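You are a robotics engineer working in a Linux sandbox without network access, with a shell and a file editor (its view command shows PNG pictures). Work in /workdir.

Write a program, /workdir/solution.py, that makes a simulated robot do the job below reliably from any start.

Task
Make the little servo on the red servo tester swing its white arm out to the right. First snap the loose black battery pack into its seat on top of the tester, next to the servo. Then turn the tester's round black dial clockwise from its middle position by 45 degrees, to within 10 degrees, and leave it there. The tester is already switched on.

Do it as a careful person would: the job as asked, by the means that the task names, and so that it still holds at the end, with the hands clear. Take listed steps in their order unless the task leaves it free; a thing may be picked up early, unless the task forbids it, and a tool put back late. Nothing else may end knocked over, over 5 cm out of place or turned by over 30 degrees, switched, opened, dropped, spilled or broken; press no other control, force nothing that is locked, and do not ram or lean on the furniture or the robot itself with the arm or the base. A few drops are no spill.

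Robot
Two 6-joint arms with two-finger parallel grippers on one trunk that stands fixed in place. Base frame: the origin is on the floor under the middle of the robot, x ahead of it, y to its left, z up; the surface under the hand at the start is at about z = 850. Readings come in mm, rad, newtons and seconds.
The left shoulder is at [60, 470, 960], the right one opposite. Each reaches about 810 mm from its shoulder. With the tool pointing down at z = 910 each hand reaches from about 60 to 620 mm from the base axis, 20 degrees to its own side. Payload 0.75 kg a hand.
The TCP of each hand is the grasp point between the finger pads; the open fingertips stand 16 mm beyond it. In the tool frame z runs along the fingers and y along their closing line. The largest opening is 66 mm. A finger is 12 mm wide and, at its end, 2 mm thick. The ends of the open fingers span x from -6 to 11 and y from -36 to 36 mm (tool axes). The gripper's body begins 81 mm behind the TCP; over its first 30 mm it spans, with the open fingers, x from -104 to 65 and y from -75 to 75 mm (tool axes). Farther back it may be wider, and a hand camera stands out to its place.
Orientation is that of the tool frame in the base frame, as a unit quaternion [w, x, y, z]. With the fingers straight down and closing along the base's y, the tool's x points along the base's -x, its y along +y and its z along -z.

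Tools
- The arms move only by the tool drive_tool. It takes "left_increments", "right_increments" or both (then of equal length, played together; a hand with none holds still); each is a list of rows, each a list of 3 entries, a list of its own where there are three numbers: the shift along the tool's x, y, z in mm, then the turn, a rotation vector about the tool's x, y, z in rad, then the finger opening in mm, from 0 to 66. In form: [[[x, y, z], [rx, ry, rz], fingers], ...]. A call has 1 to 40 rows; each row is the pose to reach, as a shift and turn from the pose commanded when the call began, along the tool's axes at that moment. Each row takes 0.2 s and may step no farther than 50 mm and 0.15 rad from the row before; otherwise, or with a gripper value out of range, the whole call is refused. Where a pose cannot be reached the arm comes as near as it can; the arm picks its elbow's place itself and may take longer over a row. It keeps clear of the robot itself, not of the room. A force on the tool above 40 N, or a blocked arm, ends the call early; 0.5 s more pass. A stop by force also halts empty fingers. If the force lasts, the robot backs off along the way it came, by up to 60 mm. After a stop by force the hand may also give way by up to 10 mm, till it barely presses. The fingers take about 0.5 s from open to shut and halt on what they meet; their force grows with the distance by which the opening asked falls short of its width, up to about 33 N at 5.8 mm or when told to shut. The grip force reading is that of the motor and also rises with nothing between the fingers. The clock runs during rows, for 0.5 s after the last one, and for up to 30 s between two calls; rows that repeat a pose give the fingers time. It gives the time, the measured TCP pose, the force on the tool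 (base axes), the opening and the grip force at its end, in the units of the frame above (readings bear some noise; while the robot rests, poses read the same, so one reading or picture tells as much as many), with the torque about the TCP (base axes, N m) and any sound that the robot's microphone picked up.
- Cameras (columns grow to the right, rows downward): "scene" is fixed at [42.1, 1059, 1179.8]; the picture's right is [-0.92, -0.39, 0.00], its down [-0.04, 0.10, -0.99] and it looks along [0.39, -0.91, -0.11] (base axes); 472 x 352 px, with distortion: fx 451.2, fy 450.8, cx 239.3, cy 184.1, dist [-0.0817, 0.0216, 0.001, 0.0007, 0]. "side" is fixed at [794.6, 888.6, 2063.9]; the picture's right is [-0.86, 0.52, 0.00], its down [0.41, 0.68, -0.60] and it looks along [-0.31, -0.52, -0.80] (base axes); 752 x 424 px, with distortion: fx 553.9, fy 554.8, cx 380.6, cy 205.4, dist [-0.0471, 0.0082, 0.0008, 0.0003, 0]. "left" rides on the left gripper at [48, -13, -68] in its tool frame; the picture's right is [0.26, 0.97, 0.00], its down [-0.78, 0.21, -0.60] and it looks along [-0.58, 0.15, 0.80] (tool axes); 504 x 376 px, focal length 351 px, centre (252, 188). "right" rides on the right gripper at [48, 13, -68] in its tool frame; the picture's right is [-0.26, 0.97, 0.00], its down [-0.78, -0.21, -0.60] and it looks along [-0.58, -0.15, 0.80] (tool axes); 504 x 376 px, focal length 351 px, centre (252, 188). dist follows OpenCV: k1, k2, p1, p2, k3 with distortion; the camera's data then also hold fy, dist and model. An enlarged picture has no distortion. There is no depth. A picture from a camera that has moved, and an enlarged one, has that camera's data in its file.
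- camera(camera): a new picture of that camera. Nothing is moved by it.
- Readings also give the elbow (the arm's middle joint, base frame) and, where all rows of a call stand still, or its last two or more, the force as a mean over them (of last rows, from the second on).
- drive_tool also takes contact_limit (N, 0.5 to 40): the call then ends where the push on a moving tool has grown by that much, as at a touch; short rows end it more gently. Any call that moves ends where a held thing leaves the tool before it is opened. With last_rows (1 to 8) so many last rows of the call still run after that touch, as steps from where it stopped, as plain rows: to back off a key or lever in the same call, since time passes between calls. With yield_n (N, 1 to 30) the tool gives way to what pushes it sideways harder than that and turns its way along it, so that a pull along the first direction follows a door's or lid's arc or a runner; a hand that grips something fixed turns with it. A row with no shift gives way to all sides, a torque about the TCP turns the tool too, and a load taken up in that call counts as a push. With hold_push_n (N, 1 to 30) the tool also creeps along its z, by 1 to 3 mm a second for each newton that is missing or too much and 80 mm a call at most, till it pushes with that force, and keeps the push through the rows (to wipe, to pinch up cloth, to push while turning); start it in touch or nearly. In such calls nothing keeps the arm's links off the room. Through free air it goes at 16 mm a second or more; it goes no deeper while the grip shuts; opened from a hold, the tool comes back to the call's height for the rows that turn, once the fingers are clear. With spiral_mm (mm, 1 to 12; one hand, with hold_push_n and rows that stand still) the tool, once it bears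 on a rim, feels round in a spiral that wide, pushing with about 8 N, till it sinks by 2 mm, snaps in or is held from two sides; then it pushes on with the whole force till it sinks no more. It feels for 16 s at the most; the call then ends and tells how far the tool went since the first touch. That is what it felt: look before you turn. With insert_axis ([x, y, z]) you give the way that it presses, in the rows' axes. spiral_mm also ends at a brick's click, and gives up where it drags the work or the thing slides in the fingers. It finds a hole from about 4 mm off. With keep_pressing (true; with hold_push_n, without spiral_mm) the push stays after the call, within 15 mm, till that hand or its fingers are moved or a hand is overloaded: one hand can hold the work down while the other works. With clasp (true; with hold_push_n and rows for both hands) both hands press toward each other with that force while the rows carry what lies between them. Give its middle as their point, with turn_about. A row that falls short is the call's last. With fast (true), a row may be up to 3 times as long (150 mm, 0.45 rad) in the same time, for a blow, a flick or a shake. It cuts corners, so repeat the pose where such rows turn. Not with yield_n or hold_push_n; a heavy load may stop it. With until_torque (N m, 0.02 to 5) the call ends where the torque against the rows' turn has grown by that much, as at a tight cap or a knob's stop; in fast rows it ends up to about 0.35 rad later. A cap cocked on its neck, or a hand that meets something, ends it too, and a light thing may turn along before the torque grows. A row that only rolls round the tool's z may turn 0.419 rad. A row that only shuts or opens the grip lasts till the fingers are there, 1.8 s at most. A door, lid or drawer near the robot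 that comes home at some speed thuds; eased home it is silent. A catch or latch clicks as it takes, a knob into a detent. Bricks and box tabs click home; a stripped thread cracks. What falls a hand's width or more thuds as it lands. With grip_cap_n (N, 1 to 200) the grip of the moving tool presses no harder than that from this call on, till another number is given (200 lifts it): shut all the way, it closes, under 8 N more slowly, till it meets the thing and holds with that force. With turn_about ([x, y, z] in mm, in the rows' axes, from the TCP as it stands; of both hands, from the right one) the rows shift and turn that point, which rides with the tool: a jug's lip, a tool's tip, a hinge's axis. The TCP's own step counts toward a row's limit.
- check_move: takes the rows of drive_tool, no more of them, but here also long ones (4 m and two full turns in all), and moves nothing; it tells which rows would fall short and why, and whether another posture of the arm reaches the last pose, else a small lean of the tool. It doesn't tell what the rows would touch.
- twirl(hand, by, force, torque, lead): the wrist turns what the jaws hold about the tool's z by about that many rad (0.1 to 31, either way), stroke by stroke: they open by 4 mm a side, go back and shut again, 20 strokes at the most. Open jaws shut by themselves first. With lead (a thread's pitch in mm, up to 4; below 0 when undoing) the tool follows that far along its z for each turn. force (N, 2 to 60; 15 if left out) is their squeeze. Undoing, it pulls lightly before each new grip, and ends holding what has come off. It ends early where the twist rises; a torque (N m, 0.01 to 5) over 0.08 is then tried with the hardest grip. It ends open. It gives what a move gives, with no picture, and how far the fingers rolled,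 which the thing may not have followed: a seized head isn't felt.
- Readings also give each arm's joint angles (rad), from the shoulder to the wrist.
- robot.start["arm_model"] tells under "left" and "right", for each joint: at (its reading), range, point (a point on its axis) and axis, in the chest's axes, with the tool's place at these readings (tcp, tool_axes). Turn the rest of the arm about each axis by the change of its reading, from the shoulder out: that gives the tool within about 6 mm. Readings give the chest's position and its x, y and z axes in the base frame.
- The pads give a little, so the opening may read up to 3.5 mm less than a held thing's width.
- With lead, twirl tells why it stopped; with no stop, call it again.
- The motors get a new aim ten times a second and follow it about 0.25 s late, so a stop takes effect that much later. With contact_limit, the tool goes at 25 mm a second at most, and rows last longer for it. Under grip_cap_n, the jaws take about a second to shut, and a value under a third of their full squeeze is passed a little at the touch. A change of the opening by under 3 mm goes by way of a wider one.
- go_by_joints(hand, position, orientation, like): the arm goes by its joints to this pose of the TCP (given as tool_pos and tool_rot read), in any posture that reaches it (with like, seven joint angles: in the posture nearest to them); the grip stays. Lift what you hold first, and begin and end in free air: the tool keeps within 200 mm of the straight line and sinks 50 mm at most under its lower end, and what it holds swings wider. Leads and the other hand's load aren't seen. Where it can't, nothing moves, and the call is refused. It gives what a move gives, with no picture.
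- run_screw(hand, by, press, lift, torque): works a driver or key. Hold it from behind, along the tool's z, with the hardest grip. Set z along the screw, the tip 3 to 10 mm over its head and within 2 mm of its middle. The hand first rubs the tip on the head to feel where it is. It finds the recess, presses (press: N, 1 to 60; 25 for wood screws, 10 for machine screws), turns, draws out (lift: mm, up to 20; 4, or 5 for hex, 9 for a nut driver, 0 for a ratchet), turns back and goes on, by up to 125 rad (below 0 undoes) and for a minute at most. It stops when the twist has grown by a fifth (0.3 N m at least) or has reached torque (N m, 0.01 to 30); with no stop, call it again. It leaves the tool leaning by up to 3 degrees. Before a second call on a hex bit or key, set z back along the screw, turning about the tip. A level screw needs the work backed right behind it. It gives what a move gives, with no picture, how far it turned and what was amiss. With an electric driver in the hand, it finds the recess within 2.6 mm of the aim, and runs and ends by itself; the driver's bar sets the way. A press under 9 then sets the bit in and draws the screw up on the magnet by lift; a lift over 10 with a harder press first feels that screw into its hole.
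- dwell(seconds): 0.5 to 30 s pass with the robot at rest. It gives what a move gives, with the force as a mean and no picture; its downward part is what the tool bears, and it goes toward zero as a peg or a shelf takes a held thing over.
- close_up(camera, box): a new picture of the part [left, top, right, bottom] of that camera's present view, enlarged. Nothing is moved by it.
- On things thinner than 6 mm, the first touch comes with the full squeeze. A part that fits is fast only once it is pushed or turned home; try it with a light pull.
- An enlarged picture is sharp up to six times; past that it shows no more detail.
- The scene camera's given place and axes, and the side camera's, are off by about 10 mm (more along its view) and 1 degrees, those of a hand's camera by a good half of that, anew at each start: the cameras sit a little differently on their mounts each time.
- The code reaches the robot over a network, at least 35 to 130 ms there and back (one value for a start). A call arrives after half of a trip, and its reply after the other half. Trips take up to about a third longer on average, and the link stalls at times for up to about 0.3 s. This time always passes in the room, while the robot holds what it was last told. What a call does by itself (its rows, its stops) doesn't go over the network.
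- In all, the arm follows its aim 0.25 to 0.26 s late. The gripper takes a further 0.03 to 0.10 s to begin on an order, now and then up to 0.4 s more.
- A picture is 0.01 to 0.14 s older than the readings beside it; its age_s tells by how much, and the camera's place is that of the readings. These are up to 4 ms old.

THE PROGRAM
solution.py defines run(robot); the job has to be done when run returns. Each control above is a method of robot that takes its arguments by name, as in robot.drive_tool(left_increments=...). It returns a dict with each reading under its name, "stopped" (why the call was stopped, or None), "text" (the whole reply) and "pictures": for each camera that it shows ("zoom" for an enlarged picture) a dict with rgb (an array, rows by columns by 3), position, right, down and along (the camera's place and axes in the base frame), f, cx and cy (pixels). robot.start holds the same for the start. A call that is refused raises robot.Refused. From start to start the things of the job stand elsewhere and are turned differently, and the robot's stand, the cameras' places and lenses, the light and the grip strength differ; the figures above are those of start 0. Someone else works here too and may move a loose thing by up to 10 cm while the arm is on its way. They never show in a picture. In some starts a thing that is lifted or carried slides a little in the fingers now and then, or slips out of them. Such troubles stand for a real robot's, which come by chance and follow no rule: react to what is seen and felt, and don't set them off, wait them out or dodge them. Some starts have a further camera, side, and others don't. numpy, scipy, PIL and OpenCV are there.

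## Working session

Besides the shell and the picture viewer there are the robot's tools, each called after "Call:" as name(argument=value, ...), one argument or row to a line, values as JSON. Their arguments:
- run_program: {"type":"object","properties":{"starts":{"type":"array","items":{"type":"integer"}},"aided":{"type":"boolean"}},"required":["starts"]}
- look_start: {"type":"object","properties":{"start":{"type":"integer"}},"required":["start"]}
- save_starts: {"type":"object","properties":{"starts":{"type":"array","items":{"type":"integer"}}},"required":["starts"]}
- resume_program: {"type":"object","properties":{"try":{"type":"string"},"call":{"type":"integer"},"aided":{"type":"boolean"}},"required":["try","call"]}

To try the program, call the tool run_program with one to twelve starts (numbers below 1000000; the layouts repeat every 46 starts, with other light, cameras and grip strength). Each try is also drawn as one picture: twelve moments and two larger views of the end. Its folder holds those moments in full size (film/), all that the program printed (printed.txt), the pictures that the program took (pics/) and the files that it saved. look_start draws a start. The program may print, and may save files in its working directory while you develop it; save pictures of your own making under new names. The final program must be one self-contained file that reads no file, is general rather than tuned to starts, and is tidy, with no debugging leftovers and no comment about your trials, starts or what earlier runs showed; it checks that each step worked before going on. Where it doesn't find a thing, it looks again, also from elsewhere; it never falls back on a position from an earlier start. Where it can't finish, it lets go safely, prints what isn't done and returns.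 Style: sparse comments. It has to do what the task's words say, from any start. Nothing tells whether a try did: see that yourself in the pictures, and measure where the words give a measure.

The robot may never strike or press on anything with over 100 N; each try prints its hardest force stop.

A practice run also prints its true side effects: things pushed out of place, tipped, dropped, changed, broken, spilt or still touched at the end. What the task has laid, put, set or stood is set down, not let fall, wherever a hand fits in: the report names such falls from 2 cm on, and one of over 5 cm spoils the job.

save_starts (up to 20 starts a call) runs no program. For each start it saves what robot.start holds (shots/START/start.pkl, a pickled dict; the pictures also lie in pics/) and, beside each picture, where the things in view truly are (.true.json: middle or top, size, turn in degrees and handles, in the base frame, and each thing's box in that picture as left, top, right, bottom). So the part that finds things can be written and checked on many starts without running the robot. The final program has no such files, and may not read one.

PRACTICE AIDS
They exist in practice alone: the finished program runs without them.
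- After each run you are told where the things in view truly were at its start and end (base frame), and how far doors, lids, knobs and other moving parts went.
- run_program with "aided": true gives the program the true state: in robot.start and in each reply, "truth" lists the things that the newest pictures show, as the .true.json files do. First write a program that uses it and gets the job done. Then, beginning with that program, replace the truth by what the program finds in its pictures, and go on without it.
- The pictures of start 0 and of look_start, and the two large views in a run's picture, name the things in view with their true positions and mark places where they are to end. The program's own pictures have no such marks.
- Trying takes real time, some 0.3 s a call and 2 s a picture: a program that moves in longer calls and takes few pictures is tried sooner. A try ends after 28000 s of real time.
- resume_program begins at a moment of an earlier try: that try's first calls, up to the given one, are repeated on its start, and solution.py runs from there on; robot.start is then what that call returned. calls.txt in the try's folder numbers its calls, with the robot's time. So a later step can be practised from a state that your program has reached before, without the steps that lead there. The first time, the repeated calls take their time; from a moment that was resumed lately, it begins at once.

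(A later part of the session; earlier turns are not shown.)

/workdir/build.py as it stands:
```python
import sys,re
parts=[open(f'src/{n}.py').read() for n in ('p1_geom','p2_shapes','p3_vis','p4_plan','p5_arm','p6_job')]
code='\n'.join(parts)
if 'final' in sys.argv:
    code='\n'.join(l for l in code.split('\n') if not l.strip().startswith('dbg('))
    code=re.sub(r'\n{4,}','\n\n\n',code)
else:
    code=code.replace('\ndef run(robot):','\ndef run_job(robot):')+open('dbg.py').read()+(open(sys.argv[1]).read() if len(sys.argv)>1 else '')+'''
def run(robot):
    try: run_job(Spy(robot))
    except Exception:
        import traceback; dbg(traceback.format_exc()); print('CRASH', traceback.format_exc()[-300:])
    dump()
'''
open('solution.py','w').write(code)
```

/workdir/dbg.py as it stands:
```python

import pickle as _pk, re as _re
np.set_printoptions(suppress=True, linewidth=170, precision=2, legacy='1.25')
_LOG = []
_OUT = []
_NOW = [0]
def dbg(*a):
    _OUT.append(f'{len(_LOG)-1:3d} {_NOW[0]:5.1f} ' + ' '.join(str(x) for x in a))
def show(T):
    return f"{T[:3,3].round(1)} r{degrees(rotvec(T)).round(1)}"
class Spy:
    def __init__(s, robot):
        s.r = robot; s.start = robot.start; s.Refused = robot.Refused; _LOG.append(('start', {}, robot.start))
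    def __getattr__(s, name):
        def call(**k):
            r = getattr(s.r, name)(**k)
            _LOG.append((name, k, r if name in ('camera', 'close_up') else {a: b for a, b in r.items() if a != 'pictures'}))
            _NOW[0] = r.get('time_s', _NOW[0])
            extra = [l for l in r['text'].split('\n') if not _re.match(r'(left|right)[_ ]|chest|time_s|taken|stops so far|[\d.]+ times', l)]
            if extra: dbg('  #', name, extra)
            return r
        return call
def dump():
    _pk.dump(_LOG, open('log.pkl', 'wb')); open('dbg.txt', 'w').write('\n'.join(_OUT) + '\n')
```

Call:
run_program(
  starts=[434,435,436,437,438,439,440,441,442,443,444,445],
)

```text
start 434: the program ran to its end; ended at 265 s after 131 calls; force stops 0; side effects: none; picture: runs/042_start434/film.png
truly, at the start (base frame, mm): servo tester middle [616.0, -81.0, 884.0], turned 135.0 degrees; servo angle dial middle [660.0, -91.0, 889.0], turned to -0.0 degrees (shut -90.0, open 90.0); jumper wire middle [506.0, 128.0, 852.0], turned 50.0 degrees; battery pack middle [450.0, -150.0, 865.0], turned -90.0 degrees; practice board middle [570.0, 190.0, 858.0], turned -86.0 degrees; jumper wire middle [529.0, 251.0, 852.0], turned -55.0 degrees; sweep button middle [606.0, -32.0, 883.0], slid to -0.0 (shut 0.0, open 3.0); servo horn middle [612.0, -125.0, 921.0], turned to -0.0 degrees (shut -92.0, open 92.0); servo tester switch middle [632.0, -57.0, 882.0], turned to 12.0 degrees (shut -12.0, open 12.0); flux brush middle [538.0, 325.0, 866.0], turned -32.0 degrees; jumper wire middle [569.0, 279.0, 852.0], turned -15.0 degrees; three-way terminal block middle [628.0, 215.0, 857.0], turned -62.0 degrees; alcohol dispenser dish middle [550.0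, 400.0, 950.0], slid to -0.0 (shut 0.0, open 7.0)
truly, at the end (base frame, mm): servo tester middle [611.0, -83.0, 884.0], turned 135.0 degrees; servo angle dial middle [655.0, -92.0, 889.0], turned to 45.8 degrees (shut -90.0, open 90.0); alcohol dispenser dish middle [550.0, 400.0, 950.0], slid to -0.0 (shut 0.0, open 7.0); alcohol dispenser middle [550.0, 400.0, 894.0], turned -90.0 degrees; printed block middle [555.0, 522.0, 863.0], turned -66.0 degrees; flux brush middle [538.0, 325.0, 866.0], turned -32.0 degrees; vise crank middle [540.0, 633.0, 886.0], turned to 0.0 degrees (shut 0.0, open 3960.0); jumper wire middle [529.0, 251.0, 852.0], turned -55.0 degrees; jumper wire middle [569.0, 279.0, 852.0], turned -15.0 degrees
truly, parts that move: servo angle dial turns from -90 (shut) to 90 (open) degrees: -0 at the start, -0 to 46.2 on the way, 45.8 at the end; sweep button slides from 0 (shut) to 3 (open) mm: -0 at the start, -0 to -0 on the way, -0 at the end; servo horn turns from -92 (shut) to 92 (open) degrees: -0 at the start, -0 to 45.9 on the way, 45.9 at the end; servo tester switch turns from -12 (shut) to 12 (open) degrees: 12 at the start, 12 to 12 on the way, 12 at the end; alcohol dispenser dish slides from 0 (shut) to 7 (open) mm: -0 at the start, -0 to -0 on the way, -0 at the end; vise crank turns from 0 (shut) to 3960 (open) degrees: 0 at the start, 0 to 0 on the way, 0 at the end; relays drawer slides from 0 (shut) to 118 (open) mm: 0 at the start, 0 to 0 on the way, 0 at the end; fifth-lowest-row far-left drawer slides from 0 (shut) to 118 (open) mm: 0 at the start, 0 to 0 on the way, 0 at the end
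Done.

start 435: the program ran to its end; ended at 267 s after 111 calls; force stops 0; side effects: none; picture: runs/042_start435/film.png
truly, at the start (base frame, mm): servo tester middle [595.0, -9.0, 884.0], turned -48.0 degrees; servo angle dial middle [552.0, 3.0, 889.0], turned to -0.0 degrees (shut -90.0, open 90.0); battery pack middle [450.0, -200.0, 865.0], turned -90.0 degrees; jumper wire middle [506.0, 78.0, 852.0], turned 50.0 degrees; servo tester switch middle [578.0, -32.0, 882.0], turned to 12.0 degrees (shut -12.0, open 12.0); sweep button middle [603.0, -59.0, 883.0], slid to -0.0 (shut 0.0, open 3.0); jumper wire middle [529.0, 201.0, 852.0], turned -55.0 degrees; servo horn middle [601.0, 34.0, 921.0], turned to -0.0 degrees (shut -92.0, open 92.0); practice board middle [570.0, 140.0, 858.0], turned -86.0 degrees; flux brush middle [538.0, 275.0, 866.0], turned -32.0 degrees; jumper wire middle [569.0, 229.0, 852.0], turned -15.0 degrees; alcohol dispenser dish middle [550.0, 350.0, 950.0], slid to -0.0 (shut 0.0, open 7.0); three-way terminal block middle [628.0, 165.0, 857.0], turned -62.0 degrees; alcohol dispenser middle [550.0, 350.0, 894.0], turned -90.0 degrees
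truly, at the end (base frame, mm): servo tester middle [588.0, -13.0, 884.0], turned -63.0 degrees; servo angle dial middle [549.0, 10.0, 889.0], turned to 42.9 degrees (shut -90.0, open 90.0); alcohol dispenser dish middle [550.0, 350.0, 950.0], slid to -0.0 (shut 0.0, open 7.0); alcohol dispenser middle [550.0, 350.0, 894.0], turned -90.0 degrees; vise crank middle [540.0, 583.0, 886.0], turned to 0.0 degrees (shut 0.0, open 3960.0); printed block middle [555.0, 472.0, 863.0], turned -66.0 degrees; flux brush middle [538.0, 275.0, 866.0], turned -32.0 degrees; vise jaw middle [630.0, 585.0, 885.0], slid to 0.0 (shut 0.0, open 44.0)
truly, parts that move: servo angle dial turns from -90 (shut) to 90 (open) degrees: -0 at the start, -0 to 43 on the way, 42.9 at the end; servo tester switch turns from -12 (shut) to 12 (open) degrees: 12 at the start, 12 to 12 on the way, 12 at the end; sweep button slides from 0 (shut) to 3 (open) mm: -0 at the start, -0 to -0 on the way, -0 at the end; servo horn turns from -92 (shut) to 92 (open) degrees: -0 at the start, -0 to 42.4 on the way, 42.4 at the end; alcohol dispenser dish slides from 0 (shut) to 7 (open) mm: -0 at the start, -0 to -0 on the way, -0 at the end; vise crank turns from 0 (shut) to 3960 (open) degrees: 0 at the start, 0 to 0 on the way, 0 at the end; vise jaw slides from 0 (shut) to 44 (open) mm: 0 at the start, 0 to 0 on the way, 0 at the end
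Setback: the pack slipped out of the fingers
Done.

start 436: the program ran to its end; ended at 346 s after 148 calls; force stops 0; side effects: none; picture: runs/042_start436/film.png
truly, at the start (base frame, mm): servo tester middle [603.0, 77.0, 884.0], turned -84.0 degrees; servo angle dial middle [575.0, 112.0, 889.0], turned to -0.0 degrees (shut -90.0, open 90.0); battery pack middle [450.0, -100.0, 865.0], turned -90.0 degrees; jumper wire middle [506.0, 178.0, 852.0], turned 50.0 degrees; jumper wire middle [529.0, 301.0, 852.0], turned -55.0 degrees; practice board middle [570.0, 240.0, 858.0], turned -86.0 degrees; servo tester switch middle [576.0, 68.0, 882.0], turned to 12.0 degrees (shut -12.0, open 12.0); flux brush middle [538.0, 375.0, 866.0], turned -32.0 degrees; sweep button middle [580.0, 32.0, 883.0], slid to -0.0 (shut 0.0, open 3.0); servo horn middle [633.0, 108.0, 921.0], turned to -0.0 degrees (shut -92.0, open 92.0); jumper wire middle [569.0, 329.0, 852.0], turned -15.0 degrees; alcohol dispenser dish middle [550.0, 450.0, 950.0], slid to -0.0 (shut 0.0, open 7.0); three-way terminal block middle [628.0, 265.0, 857.0], turned -62.0 degrees; alcohol dispenser middle [550.0, 450.0, 894.0], turned -90.0 degrees
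truly, at the end (base frame, mm): servo tester middle [582.0, 96.0, 884.0], turned -105.0 degrees; servo angle dial middle [568.0, 139.0, 889.0], turned to 47.2 degrees (shut -90.0, open 90.0); alcohol dispenser dish middle [550.0, 450.0, 950.0], slid to -0.0 (shut 0.0, open 7.0); alcohol dispenser middle [550.0, 450.0, 894.0], turned -90.0 degrees; flux brush middle [538.0, 375.0, 866.0], turned -32.0 degrees; printed block middle [555.0, 572.0, 863.0], turned -66.0 degrees; jumper wire middle [529.0, 301.0, 852.0], turned -55.0 degrees; jumper wire middle [569.0, 329.0, 852.0], turned -15.0 degrees; vise crank middle [540.0, 683.0, 886.0], turned to 0.0 degrees (shut 0.0, open 3960.0); practice board middle [570.0, 240.0, 858.0], turned -86.0 degrees
truly, parts that move: servo angle dial turns from -90 (shut) to 90 (open) degrees: -0 at the start, -0 to 47.2 on the way, 47.2 at the end; servo tester switch turns from -12 (shut) to 12 (open) degrees: 12 at the start, 12 to 12 on the way, 12 at the end; sweep button slides from 0 (shut) to 3 (open) mm: -0 at the start, -0 to -0 on the way, -0 at the end; servo horn turns from -92 (shut) to 92 (open) degrees: -0 at the start, -0 to 46.7 on the way, 46.7 at the end; alcohol dispenser dish slides from 0 (shut) to 7 (open) mm: -0 at the start, -0 to -0 on the way, -0 at the end; vise crank turns from 0 (shut) to 3960 (open) degrees: 0 at the start, 0 to 0 on the way, 0 at the end; soldering station switch turns from -12 (shut) to 12 (open) degrees: -12 at the start, -12 to -12 on the way, -12 at the end
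Setback: the pack slipped out of the fingers
Done.

start 437: the program ran to its end; ended at 208 s after 105 calls; force stops 0; side effects: none; picture: runs/042_start437/film.png
truly, at the start (base frame, mm): servo tester middle [581.0, 57.0, 884.0], turned 153.0 degrees; servo angle dial middle [626.0, 61.0, 889.0], turned to -0.0 degrees (shut -90.0, open 90.0); battery pack middle [450.0, 0.0, 865.0], turned -90.0 degrees; jumper wire middle [506.0, 278.0, 852.0], turned 50.0 degrees; sweep button middle [556.0, 101.0, 883.0], slid to -0.0 (shut 0.0, open 3.0); servo tester switch middle [588.0, 84.0, 882.0], turned to 12.0 degrees (shut -12.0, open 12.0); servo horn middle [591.0, 14.0, 921.0], turned to -0.0 degrees (shut -92.0, open 92.0); practice board middle [570.0, 340.0, 858.0], turned -86.0 degrees; flux brush middle [538.0, 475.0, 866.0], turned -32.0 degrees; three-way terminal block middle [628.0, 365.0, 857.0], turned -62.0 degrees
truly, at the end (base frame, mm): servo tester middle [581.0, 59.0, 884.0], turned 154.0 degrees; servo angle dial middle [626.0, 64.0, 889.0], turned to 45.9 degrees (shut -90.0, open 90.0); alcohol dispenser dish middle [550.0, 550.0, 950.0], slid to -0.0 (shut 0.0, open 7.0); flux brush middle [538.0, 475.0, 866.0], turned -32.0 degrees; alcohol dispenser middle [550.0, 550.0, 894.0], turned -90.0 degrees; jumper wire middle [506.0, 278.0, 852.0], turned 50.0 degrees; practice board middle [570.0, 340.0, 858.0], turned -86.0 degrees; printed block middle [555.0, 672.0, 863.0], turned -66.0 degrees; three-way terminal block middle [628.0, 365.0, 857.0], turned -62.0 degrees
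truly, parts that move: servo angle dial turns from -90 (shut) to 90 (open) degrees: -0 at the start, -0.1 to 45.9 on the way, 45.9 at the end; sweep button slides from 0 (shut) to 3 (open) mm: -0 at the start, -0 to -0 on the way, -0 at the end; servo tester switch turns from -12 (shut) to 12 (open) degrees: 12 at the start, 12 to 12 on the way, 12 at the end; servo horn turns from -92 (shut) to 92 (open) degrees: -0 at the start, -0 to 45.7 on the way, 45.7 at the end; alcohol dispenser dish slides from 0 (shut) to 7 (open) mm: -0 at the start, -0 to -0 on the way, -0 at the end; fourth-lowest-row far-left drawer slides from 0 (shut) to 118 (open) mm: 0 at the start, 0 to 0 on the way, 0 at the end; third-lowest-row far-left drawer slides from 0 (shut) to 118 (open) mm: 0 at the start, 0 to 0 on the way, 0 at the end; second-lowest-row far-left drawer slides from 0 (shut) to 118 (open) mm: 0 at the start, 0 to 0 on the way, 0 at the end
Done.

start 438: the program ran to its end; ended at 168 s after 73 calls; force stops 0; side effects: none; picture: runs/042_start438/film.png
truly, at the start (base frame, mm): servo tester middle [474.0, -40.0, 884.0], turned -161.0 degrees; servo angle dial middle [502.0, -5.0, 889.0], turned to -0.0 degrees (shut -90.0, open 90.0); battery pack middle [450.0, -200.0, 865.0], turned -90.0 degrees; sweep button middle [425.0, -27.0, 883.0], slid to -0.0 (shut 0.0, open 3.0); servo tester switch middle [459.0, -16.0, 882.0], turned to 12.0 degrees (shut -12.0, open 12.0); servo horn middle [511.0, -63.0, 921.0], turned to -0.0 degrees (shut -92.0, open 92.0); jumper wire middle [506.0, 78.0, 852.0], turned 50.0 degrees; jumper wire middle [528.0, 202.0, 852.0], turned -55.0 degrees; practice board middle [570.0, 140.0, 858.0],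 turned -86.0 degrees; flux brush middle [538.0, 275.0, 866.0], turned -32.0 degrees; jumper wire middle [569.0, 229.0, 852.0], turned -15.0 degrees; three-way terminal block middle [628.0, 165.0, 857.0], turned -62.0 degrees; alcohol dispenser middle [550.0, 350.0, 894.0], turned -90.0 degrees
truly, at the end (base frame, mm): servo tester middle [473.0, -41.0, 884.0], turned -161.0 degrees; servo angle dial middle [501.0, -6.0, 889.0], turned to 43.3 degrees (shut -90.0, open 90.0); alcohol dispenser middle [550.0, 350.0, 894.0], turned -90.0 degrees; flux brush middle [538.0, 275.0, 866.0], turned -32.0 degrees; vise jaw middle [630.0, 585.0, 885.0], slid to 0.0 (shut 0.0, open 44.0)
truly, parts that move: servo angle dial turns from -90 (shut) to 90 (open) degrees: -0 at the start, -0.4 to 43.4 on the way, 43.3 at the end; sweep button slides from 0 (shut) to 3 (open) mm: -0 at the start, -0 to -0 on the way, -0 at the end; servo tester switch turns from -12 (shut) to 12 (open) degrees: 12 at the start, 12 to 12 on the way, 12 at the end; servo horn turns from -92 (shut) to 92 (open) degrees: -0 at the start, -0 to 43.2 on the way, 43.2 at the end; vise jaw slides from 0 (shut) to 44 (open) mm: 0 at the start, 0 to 0 on the way, 0 at the end
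Done.

start 439: the program ran to its end; ended at 212 s after 93 calls; force stops 0; side effects: none; picture: runs/042_start439/film.png
truly, at the start (base frame, mm): servo tester middle [533.0, -62.0, 884.0], turned -48.0 degrees; servo angle dial middle [490.0, -50.0, 889.0], turned to -0.0 degrees (shut -90.0, open 90.0); battery pack middle [450.0, -200.0, 865.0], turned -90.0 degrees; servo horn middle [539.0, -19.0, 921.0], turned to -0.0 degrees (shut -92.0, open 92.0); jumper wire middle [506.0, 78.0, 852.0], turned 50.0 degrees; servo tester switch middle [516.0, -85.0, 882.0], turned to 12.0 degrees (shut -12.0, open 12.0); sweep button middle [540.0, -112.0, 883.0], slid to -0.0 (shut 0.0, open 3.0); jumper wire middle [528.0, 202.0, 852.0], turned -55.0 degrees; practice board middle [570.0, 140.0, 858.0], turned -86.0 degrees; flux brush middle [538.0, 275.0, 866.0], turned -32.0 degrees; alcohol dispenser dish middle [550.0, 350.0, 950.0], slid to -0.0 (shut 0.0, open 7.0); jumper wire middle [569.0, 229.0, 852.0], turned -15.0 degrees; alcohol dispenser middle [550.0, 350.0, 894.0], turned -90.0 degrees; three-way terminal block middle [628.0, 165.0, 857.0], turned -62.0 degrees
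truly, at the end (base frame, mm): servo tester middle [532.0, -64.0, 884.0], turned -47.0 degrees; servo angle dial middle [488.0, -52.0, 889.0], turned to 45.5 degrees (shut -90.0, open 90.0); alcohol dispenser dish middle [550.0, 350.0, 950.0], slid to -0.0 (shut 0.0, open 7.0); alcohol dispenser middle [550.0, 350.0, 894.0], turned -90.0 degrees; vise crank middle [540.0, 583.0, 886.0], turned to 0.0 degrees (shut 0.0, open 3960.0); printed block middle [555.0, 472.0, 863.0], turned -66.0 degrees; flux brush middle [538.0, 275.0, 866.0], turned -32.0 degrees; solder wire end middle [636.0, 423.0, 869.0], slid to -0.0 (shut 0.0, open 35.0); vise jaw middle [630.0, 585.0, 885.0], slid to 0.0 (shut 0.0, open 44.0)
truly, parts that move: servo angle dial turns from -90 (shut) to 90 (open) degrees: -0 at the start, -0.5 to 45.6 on the way, 45.5 at the end; servo horn turns from -92 (shut) to 92 (open) degrees: -0 at the start, -0 to 45.3 on the way, 45.3 at the end; servo tester switch turns from -12 (shut) to 12 (open) degrees: 12 at the start, 12 to 12 on the way, 12 at the end; sweep button slides from 0 (shut) to 3 (open) mm: -0 at the start, -0 to -0 on the way, -0 at the end; alcohol dispenser dish slides from 0 (shut) to 7 (open) mm: -0 at the start, -0 to -0 on the way, -0 at the end; vise crank turns from 0 (shut) to 3960 (open) degrees: 0 at the start, 0 to 0 on the way, 0 at the end; solder wire end slides from 0 (shut) to 35 (open) mm: -0 at the start, -0 to -0 on the way, -0 at the end; vise jaw slides from 0 (shut) to 44 (open) mm: 0 at the start, 0 to 0 on the way, 0 at the end
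Done.

start 440: the program ran to its end; ended at 250 s after 117 calls; force stops 0; side effects: none; picture: runs/042_start440/film.png
truly, at the start (base frame, mm): servo tester middle [471.0, 37.0, 885.0], turned 37.0 degrees; servo angle dial middle [454.0, -5.0, 890.0], turned to -0.0 degrees (shut -90.0, open 90.0); servo horn middle [428.0, 47.0, 922.0], turned to -0.0 degrees (shut -92.0, open 92.0); battery pack middle [450.0, -150.0, 865.0], turned -90.0 degrees; servo tester switch middle [492.0, 18.0, 883.0], turned to 12.0 degrees (shut -12.0, open 12.0); sweep button middle [521.0, 39.0, 884.0], slid to -0.0 (shut 0.0, open 3.0); jumper wire middle [506.0, 128.0, 852.0], turned 50.0 degrees; jumper wire middle [529.0, 251.0, 852.0], turned -55.0 degrees; practice board middle [570.0, 190.0, 858.0], turned -86.0 degrees; flux brush middle [538.0, 325.0, 866.0], turned -32.0 degrees; jumper wire middle [569.0, 279.0, 852.0], turned -15.0 degrees; three-way terminal block middle [628.0, 215.0, 857.0], turned -62.0 degrees; alcohol dispenser dish middle [550.0, 400.0, 950.0], slid to -0.0 (shut 0.0, open 7.0); alcohol dispenser middle [550.0, 400.0, 894.0], turned -90.0 degrees
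truly, at the end (base frame, mm): servo tester middle [468.0, 38.0, 884.0], turned 39.0 degrees; servo angle dial middle [453.0, -4.0, 889.0], turned to 46.9 degrees (shut -90.0, open 90.0); alcohol dispenser dish middle [550.0, 400.0, 950.0], slid to -0.0 (shut 0.0, open 7.0); alcohol dispenser middle [550.0, 400.0, 894.0], turned -90.0 degrees; flux brush middle [538.0, 325.0, 866.0], turned -32.0 degrees; printed block middle [555.0, 522.0, 863.0], turned -66.0 degrees; vise crank middle [540.0, 633.0, 886.0], turned to 0.0 degrees (shut 0.0, open 3960.0); jumper wire middle [529.0, 251.0, 852.0], turned -55.0 degrees; jumper wire middle [569.0, 279.0, 852.0], turned -15.0 degrees
truly, parts that move: servo angle dial turns from -90 (shut) to 90 (open) degrees: -0 at the start, -0 to 46.9 on the way, 46.9 at the end; servo horn turns from -92 (shut) to 92 (open) degrees: -0 at the start, -0 to 47 on the way, 47 at the end; servo tester switch turns from -12 (shut) to 12 (open) degrees: 12 at the start, 12 to 12 on the way, 12 at the end; sweep button slides from 0 (shut) to 3 (open) mm: -0 at the start, -0 to -0 on the way, -0 at the end; alcohol dispenser dish slides from 0 (shut) to 7 (open) mm: -0 at the start, -0 to -0 on the way, -0 at the end; vise crank turns from 0 (shut) to 3960 (open) degrees: 0 at the start, 0 to 0 on the way, 0 at the end
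Done.

start 441: the program ran to its end; ended at 146 s after 68 calls; force stops 0; side effects: none; picture: runs/042_start441/film.png
truly, at the start (base frame, mm): servo tester middle [579.0, -119.0, 884.0], turned 41.0 degrees; servo angle dial middle [566.0, -162.0, 889.0], turned to -0.0 degrees (shut -90.0, open 90.0); battery pack middle [450.0, -200.0, 865.0], turned -90.0 degrees; servo horn middle [536.0, -112.0, 921.0], turned to -0.0 degrees (shut -92.0, open 92.0); jumper wire middle [506.0, 78.0, 852.0], turned 50.0 degrees; servo tester switch middle [602.0, -136.0, 882.0], turned to 12.0 degrees (shut -12.0, open 12.0); sweep button middle [629.0, -113.0, 883.0], slid to -0.0 (shut 0.0, open 3.0); jumper wire middle [529.0, 201.0, 852.0], turned -55.0 degrees; practice board middle [570.0, 140.0, 858.0], turned -86.0 degrees; flux brush middle [538.0, 275.0, 866.0], turned -32.0 degrees; jumper wire middle [569.0, 229.0, 852.0], turned -15.0 degrees; three-way terminal block middle [628.0, 165.0, 857.0], turned -62.0 degrees; alcohol dispenser dish middle [550.0, 350.0, 950.0], slid to -0.0 (shut 0.0, open 7.0); alcohol dispenser middle [550.0, 350.0, 894.0], turned -90.0 degrees
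truly, at the end (base frame, mm): servo tester middle [579.0, -119.0, 884.0], turned 41.0 degrees; servo angle dial middle [566.0, -162.0, 889.0], turned to 44.0 degrees (shut -90.0, open 90.0); alcohol dispenser dish middle [550.0, 350.0, 950.0], slid to -0.0 (shut 0.0, open 7.0); alcohol dispenser middle [550.0, 350.0, 894.0], turned -90.0 degrees; vise crank middle [540.0, 583.0, 886.0], turned to 0.0 degrees (shut 0.0, open 3960.0); printed block middle [555.0, 472.0, 863.0], turned -66.0 degrees; flux brush middle [538.0, 275.0, 866.0], turned -32.0 degrees; vise jaw middle [630.0, 585.0, 885.0], slid to 0.0 (shut 0.0, open 44.0)
truly, parts that move: servo angle dial turns from -90 (shut) to 90 (open) degrees: -0 at the start, -0 to 44.4 on the way, 44 at the end; servo horn turns from -92 (shut) to 92 (open) degrees: -0 at the start, -0 to 44.1 on the way, 44.1 at the end; servo tester switch turns from -12 (shut) to 12 (open) degrees: 12 at the start, 12 to 12 on the way, 12 at the end; sweep button slides from 0 (shut) to 3 (open) mm: -0 at the start, -0 to -0 on the way, -0 at the end; alcohol dispenser dish slides from 0 (shut) to 7 (open) mm: -0 at the start, -0 to -0 on the way, -0 at the end; vise crank turns from 0 (shut) to 3960 (open) degrees: 0 at the start, 0 to 0 on the way, 0 at the end; vise jaw slides from 0 (shut) to 44 (open) mm: 0 at the start, 0 to 0 on the way, 0 at the end; fourth-lowest-row far-left drawer slides from 0 (shut) to 118 (open) mm: 0 at the start, 0 to 0 on the way, 0 at the end
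Setback: the tester is not where it was
Done.

start 442: the program ran to its end; ended at 245 s after 108 calls; force stops 0; side effects: none; picture: runs/042_start442/film.png
truly, at the start (base frame, mm): servo tester middle [602.0, -63.0, 884.0], turned -7.0 degrees; servo angle dial middle [561.0, -83.0, 889.0], turned to -0.0 degrees (shut -90.0, open 90.0); jumper wire middle [506.0, 78.0, 852.0], turned 50.0 degrees; battery pack middle [450.0, -200.0, 865.0], turned -90.0 degrees; servo horn middle [578.0, -27.0, 921.0], turned to -0.0 degrees (shut -92.0, open 92.0); jumper wire middle [529.0, 201.0, 852.0], turned -55.0 degrees; practice board middle [570.0, 140.0, 858.0], turned -86.0 degrees; flux brush middle [538.0, 275.0, 866.0], turned -32.0 degrees; jumper wire middle [569.0, 229.0, 852.0], turned -15.0 degrees; alcohol dispenser dish middle [550.0, 350.0, 950.0], slid to -0.0 (shut 0.0, open 7.0); servo tester switch middle [605.0, -92.0, 882.0], turned to 12.0 degrees (shut -12.0, open 12.0); three-way terminal block middle [628.0, 165.0, 857.0], turned -62.0 degrees; alcohol dispenser middle [550.0, 350.0, 894.0], turned -90.0 degrees; sweep button middle [640.0, -96.0, 883.0], slid to -0.0 (shut 0.0, open 3.0)
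truly, at the end (base frame, mm): servo tester middle [575.0, -79.0, 884.0], turned -29.0 degrees; servo angle dial middle [530.0, -82.0, 889.0], turned to 46.2 degrees (shut -90.0, open 90.0); alcohol dispenser dish middle [550.0, 350.0, 950.0], slid to -0.0 (shut 0.0, open 7.0); alcohol dispenser middle [550.0, 350.0, 894.0], turned -90.0 degrees; vise crank middle [540.0, 583.0, 886.0], turned to 0.0 degrees (shut 0.0, open 3960.0); printed block middle [555.0, 472.0, 863.0], turned -66.0 degrees; flux brush middle [538.0, 275.0, 866.0], turned -32.0 degrees; vise jaw middle [630.0, 585.0, 885.0], slid to 0.0 (shut 0.0, open 44.0)
truly, parts that move: servo angle dial turns from -90 (shut) to 90 (open) degrees: -0 at the start, -0.5 to 46.3 on the way, 46.2 at the end; servo horn turns from -92 (shut) to 92 (open) degrees: -0 at the start, -0 to 45.9 on the way, 45.9 at the end; alcohol dispenser dish slides from 0 (shut) to 7 (open) mm: -0 at the start, -0 to -0 on the way, -0 at the end; servo tester switch turns from -12 (shut) to 12 (open) degrees: 12 at the start, 12 to 12 on the way, 12 at the end; sweep button slides from 0 (shut) to 3 (open) mm: -0 at the start, -0 to -0 on the way, -0 at the end; vise crank turns from 0 (shut) to 3960 (open) degrees: 0 at the start, 0 to 0 on the way, 0 at the end; vise jaw slides from 0 (shut) to 44 (open) mm: 0 at the start, 0 to 0 on the way, 0 at the end; third-lowest-row far-left drawer slides from 0 (shut) to 118 (open) mm: 0 at the start, 0 to 0 on the way, 0 at the end
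Setback: the pack slipped out of the fingers
Done.

start 443: the program ran to its end; ended at 220 s after 107 calls; force stops 1, the hardest at 40 N; side effects: none; picture: runs/042_start443/film.png
truly, at the start (base frame, mm): servo tester middle [589.0, 118.0, 884.0], turned 146.0 degrees; servo angle dial middle [634.0, 117.0, 889.0], turned to -0.0 degrees (shut -90.0, open 90.0); battery pack middle [450.0, 0.0, 865.0], turned -90.0 degrees; jumper wire middle [506.0, 278.0, 852.0], turned 50.0 degrees; sweep button middle [570.0, 165.0, 883.0], slid to -0.0 (shut 0.0, open 3.0); practice board middle [570.0, 340.0, 858.0], turned -86.0 degrees; jumper wire middle [528.0, 402.0, 852.0], turned -55.0 degrees; servo tester switch middle [600.0, 144.0, 882.0], turned to 12.0 degrees (shut -12.0, open 12.0); servo horn middle [593.0, 75.0, 921.0], turned to -0.0 degrees (shut -92.0, open 92.0); flux brush middle [538.0, 475.0, 866.0], turned -32.0 degrees; jumper wire middle [569.0, 429.0, 852.0], turned -15.0 degrees; three-way terminal block middle [628.0, 365.0, 857.0], turned -62.0 degrees; alcohol dispenser dish middle [550.0, 550.0, 950.0], slid to -0.0 (shut 0.0, open 7.0); alcohol dispenser middle [550.0, 550.0, 894.0], turned -90.0 degrees
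truly, at the end (base frame, mm): servo tester middle [590.0, 119.0, 884.0], turned 146.0 degrees; servo angle dial middle [635.0, 117.0, 889.0], turned to 46.4 degrees (shut -90.0, open 90.0); alcohol dispenser dish middle [550.0, 550.0, 950.0], slid to -0.0 (shut 0.0, open 7.0); flux brush middle [538.0, 475.0, 866.0], turned -32.0 degrees; alcohol dispenser middle [550.0, 550.0, 894.0], turned -90.0 degrees; jumper wire middle [506.0, 278.0, 852.0], turned 50.0 degrees; practice board middle [570.0, 340.0, 858.0], turned -86.0 degrees; printed block middle [555.0, 672.0, 863.0], turned -66.0 degrees; three-way terminal block middle [628.0, 365.0, 857.0], turned -62.0 degrees
truly, parts that move: servo angle dial turns from -90 (shut) to 90 (open) degrees: -0 at the start, -0.1 to 46.5 on the way, 46.4 at the end; sweep button slides from 0 (shut) to 3 (open) mm: -0 at the start, -0 to -0 on the way, -0 at the end; servo tester switch turns from -12 (shut) to 12 (open) degrees: 12 at the start, 12 to 12 on the way, 12 at the end; servo horn turns from -92 (shut) to 92 (open) degrees: -0 at the start, -0 to 46.3 on the way, 46.3 at the end; alcohol dispenser dish slides from 0 (shut) to 7 (open) mm: -0 at the start, -0 to -0 on the way, -0 at the end; fourth-lowest-row far-left drawer slides from 0 (shut) to 118 (open) mm: 0 at the start, 0 to 0 on the way, 0 at the end; second-lowest-row far-left drawer slides from 0 (shut) to 118 (open) mm: 0 at the start, 0 to 0 on the way, 0 at the end; bottom-row far-left drawer slides from 0 (shut) to 118 (open) mm: 0 at the start, 0 to 0 on the way, 0 at the end
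Done.

start 444: the program ran to its end; ended at 184 s after 92 calls; force stops 2, the hardest at 40 N; side effects: none; picture: runs/042_start444/film.png
truly, at the start (base frame, mm): servo tester middle [563.0, -66.0, 884.0], turned -115.0 degrees; servo angle dial middle [557.0, -22.0, 889.0], turned to -0.0 degrees (shut -90.0, open 90.0); battery pack middle [450.0, -200.0, 865.0], turned -90.0 degrees; sweep button middle [520.0, -92.0, 883.0], slid to -0.0 (shut 0.0, open 3.0); servo tester switch middle [535.0, -60.0, 882.0], turned to 12.0 degrees (shut -12.0, open 12.0); jumper wire middle [506.0, 78.0, 852.0], turned 50.0 degrees; servo horn middle [605.0, -55.0, 921.0], turned to -0.0 degrees (shut -92.0, open 92.0); jumper wire middle [529.0, 201.0, 852.0], turned -55.0 degrees; practice board middle [570.0, 140.0, 858.0], turned -86.0 degrees; flux brush middle [538.0, 275.0, 866.0], turned -32.0 degrees; jumper wire middle [569.0, 229.0, 852.0], turned -15.0 degrees; alcohol dispenser dish middle [550.0, 350.0, 950.0], slid to -0.0 (shut 0.0, open 7.0); three-way terminal block middle [628.0, 165.0, 857.0], turned -62.0 degrees; alcohol dispenser middle [550.0, 350.0, 894.0], turned -90.0 degrees
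truly, at the end (base frame, mm): servo tester middle [562.0, -59.0, 884.0], turned -117.0 degrees; servo angle dial middle [558.0, -14.0, 889.0], turned to 44.3 degrees (shut -90.0, open 90.0); alcohol dispenser dish middle [550.0, 350.0, 950.0], slid to -0.0 (shut 0.0, open 7.0); alcohol dispenser middle [550.0, 350.0, 894.0], turned -90.0 degrees; vise crank middle [540.0, 583.0, 886.0], turned to 0.0 degrees (shut 0.0, open 3960.0); printed block middle [555.0, 472.0, 863.0], turned -66.0 degrees; flux brush middle [538.0, 275.0, 866.0], turned -32.0 degrees; vise jaw middle [630.0, 585.0, 885.0], slid to 0.0 (shut 0.0, open 44.0)
truly, parts that move: servo angle dial turns from -90 (shut) to 90 (open) degrees: -0 at the start, -1.5 to 44.3 on the way, 44.3 at the end; sweep button slides from 0 (shut) to 3 (open) mm: -0 at the start, -0 to -0 on the way, -0 at the end; servo tester switch turns from -12 (shut) to 12 (open) degrees: 12 at the start, 12 to 12 on the way, 12 at the end; servo horn turns from -92 (shut) to 92 (open) degrees: -0 at the start, -0.9 to 43.9 on the way, 43.9 at the end; alcohol dispenser dish slides from 0 (shut) to 7 (open) mm: -0 at the start, -0 to -0 on the way, -0 at the end; vise crank turns from 0 (shut) to 3960 (open) degrees: 0 at the start, 0 to 0 on the way, 0 at the end; vise jaw slides from 0 (shut) to 44 (open) mm: 0 at the start, 0 to 0 on the way, 0 at the end
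Done.

start 445: the program ran to its end; ended at 134 s after 62 calls; force stops 0; side effects: none; picture: runs/042_start445/film.png
truly, at the start (base frame, mm): servo tester middle [507.0, 5.0, 884.0], turned -115.0 degrees; servo angle dial middle [502.0, 50.0, 889.0], turned to -0.0 degrees (shut -90.0, open 90.0); servo tester switch middle [479.0, 11.0, 882.0], turned to 12.0 degrees (shut -12.0, open 12.0); sweep button middle [464.0, -21.0, 883.0], slid to -0.0 (shut 0.0, open 3.0); battery pack middle [450.0, -150.0, 865.0], turned -90.0 degrees; jumper wire middle [506.0, 128.0, 852.0], turned 50.0 degrees; servo horn middle [549.0, 16.0, 921.0], turned to -0.0 degrees (shut -92.0, open 92.0); jumper wire middle [528.0, 252.0, 852.0], turned -55.0 degrees; practice board middle [570.0, 190.0, 858.0], turned -86.0 degrees; flux brush middle [538.0, 325.0, 866.0], turned -32.0 degrees; jumper wire middle [569.0, 279.0, 852.0], turned -15.0 degrees; alcohol dispenser dish middle [550.0, 400.0, 950.0], slid to -0.0 (shut 0.0, open 7.0); three-way terminal block middle [628.0, 215.0, 857.0], turned -62.0 degrees; alcohol dispenser middle [550.0, 400.0, 894.0], turned -90.0 degrees
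truly, at the end (base frame, mm): servo tester middle [505.0, 4.0, 884.0], turned -115.0 degrees; servo angle dial middle [499.0, 48.0, 889.0], turned to 45.8 degrees (shut -90.0, open 90.0); alcohol dispenser dish middle [550.0, 400.0, 950.0], slid to -0.0 (shut 0.0, open 7.0); alcohol dispenser middle [550.0, 400.0, 894.0], turned -90.0 degrees; printed block middle [555.0, 522.0, 863.0], turned -66.0 degrees; flux brush middle [538.0, 325.0, 866.0], turned -32.0 degrees; vise crank middle [540.0, 633.0, 886.0], turned to 0.0 degrees (shut 0.0, open 3960.0); jumper wire middle [528.0, 252.0, 852.0], turned -55.0 degrees; jumper wire middle [569.0, 279.0, 852.0], turned -15.0 degrees
truly, parts that move: servo angle dial turns from -90 (shut) to 90 (open) degrees: -0 at the start, -0 to 45.9 on the way, 45.8 at the end; servo tester switch turns from -12 (shut) to 12 (open) degrees: 12 at the start, 12 to 12 on the way, 12 at the end; sweep button slides from 0 (shut) to 3 (open) mm: -0 at the start, -0 to -0 on the way, -0 at the end; servo horn turns from -92 (shut) to 92 (open) degrees: -0 at the start, -0 to 45.8 on the way, 45.8 at the end; alcohol dispenser dish slides from 0 (shut) to 7 (open) mm: -0 at the start, -0 to -0 on the way, -0 at the end; vise crank turns from 0 (shut) to 3960 (open) degrees: 0 at the start, 0 to 0 on the way, 0 at the end
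Done.
```

```bash
cd /workdir && python3 build.py final && grep -n "dbg\|show(" solution.py; awk 'length>120' solution.py | head; python3 -c "import solution; print('ok')"; wc -l solution.py; md5sum solution.py; cp solution.py old/final_043.py; ls old | tail -20
```

```text
ok
1592 solution.py
58062e23cf409b402aaba8831ff236da  solution.py
final_032.py
final_036.py
final_043.py
lib1.py
p2_vis.py
p3_arm.py
src1
src_019
src_022
src_025
src_030
src_032
src_034
src_036
src_042
```

```bash
cd /workdir && python3 t50.py 042 434 445 && ls -la v/final10.png && cat t50.py
```

```text
-rw-r--r-- 1 agent agent 2558107 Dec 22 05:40 v/final10.png
import glob,sys
import numpy as np
from PIL import Image,ImageDraw
run,lo,hi=sys.argv[1],int(sys.argv[2]),int(sys.argv[3])
W,H=336,250
n=hi-lo+1
sheet=Image.new('RGB',(W*6,H*((n+2)//3)))
for i,s in enumerate(range(lo,hi+1)):
    fs=sorted(glob.glob(f'runs/{run}_start{s}/pics/*.png'))
    z=[f for f in fs if 'zoom' in f]
    k=fs.index(z[-2])
    for j,f in enumerate((fs[k-1],fs[k])):
        a=np.asarray(Image.open(f).convert('RGB').resize((W,H)))
        im=Image.fromarray((255*(a/255.)**.7).astype('uint8'))
        ImageDraw.Draw(im).text((4,4),f'{s} {f.split("/")[-1]}',fill=(0,255,255))
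        n=2*i+j
        sheet.paste(im,(W*(n%6),H*(n//6)))
sheet.save('v/final10.png')
```

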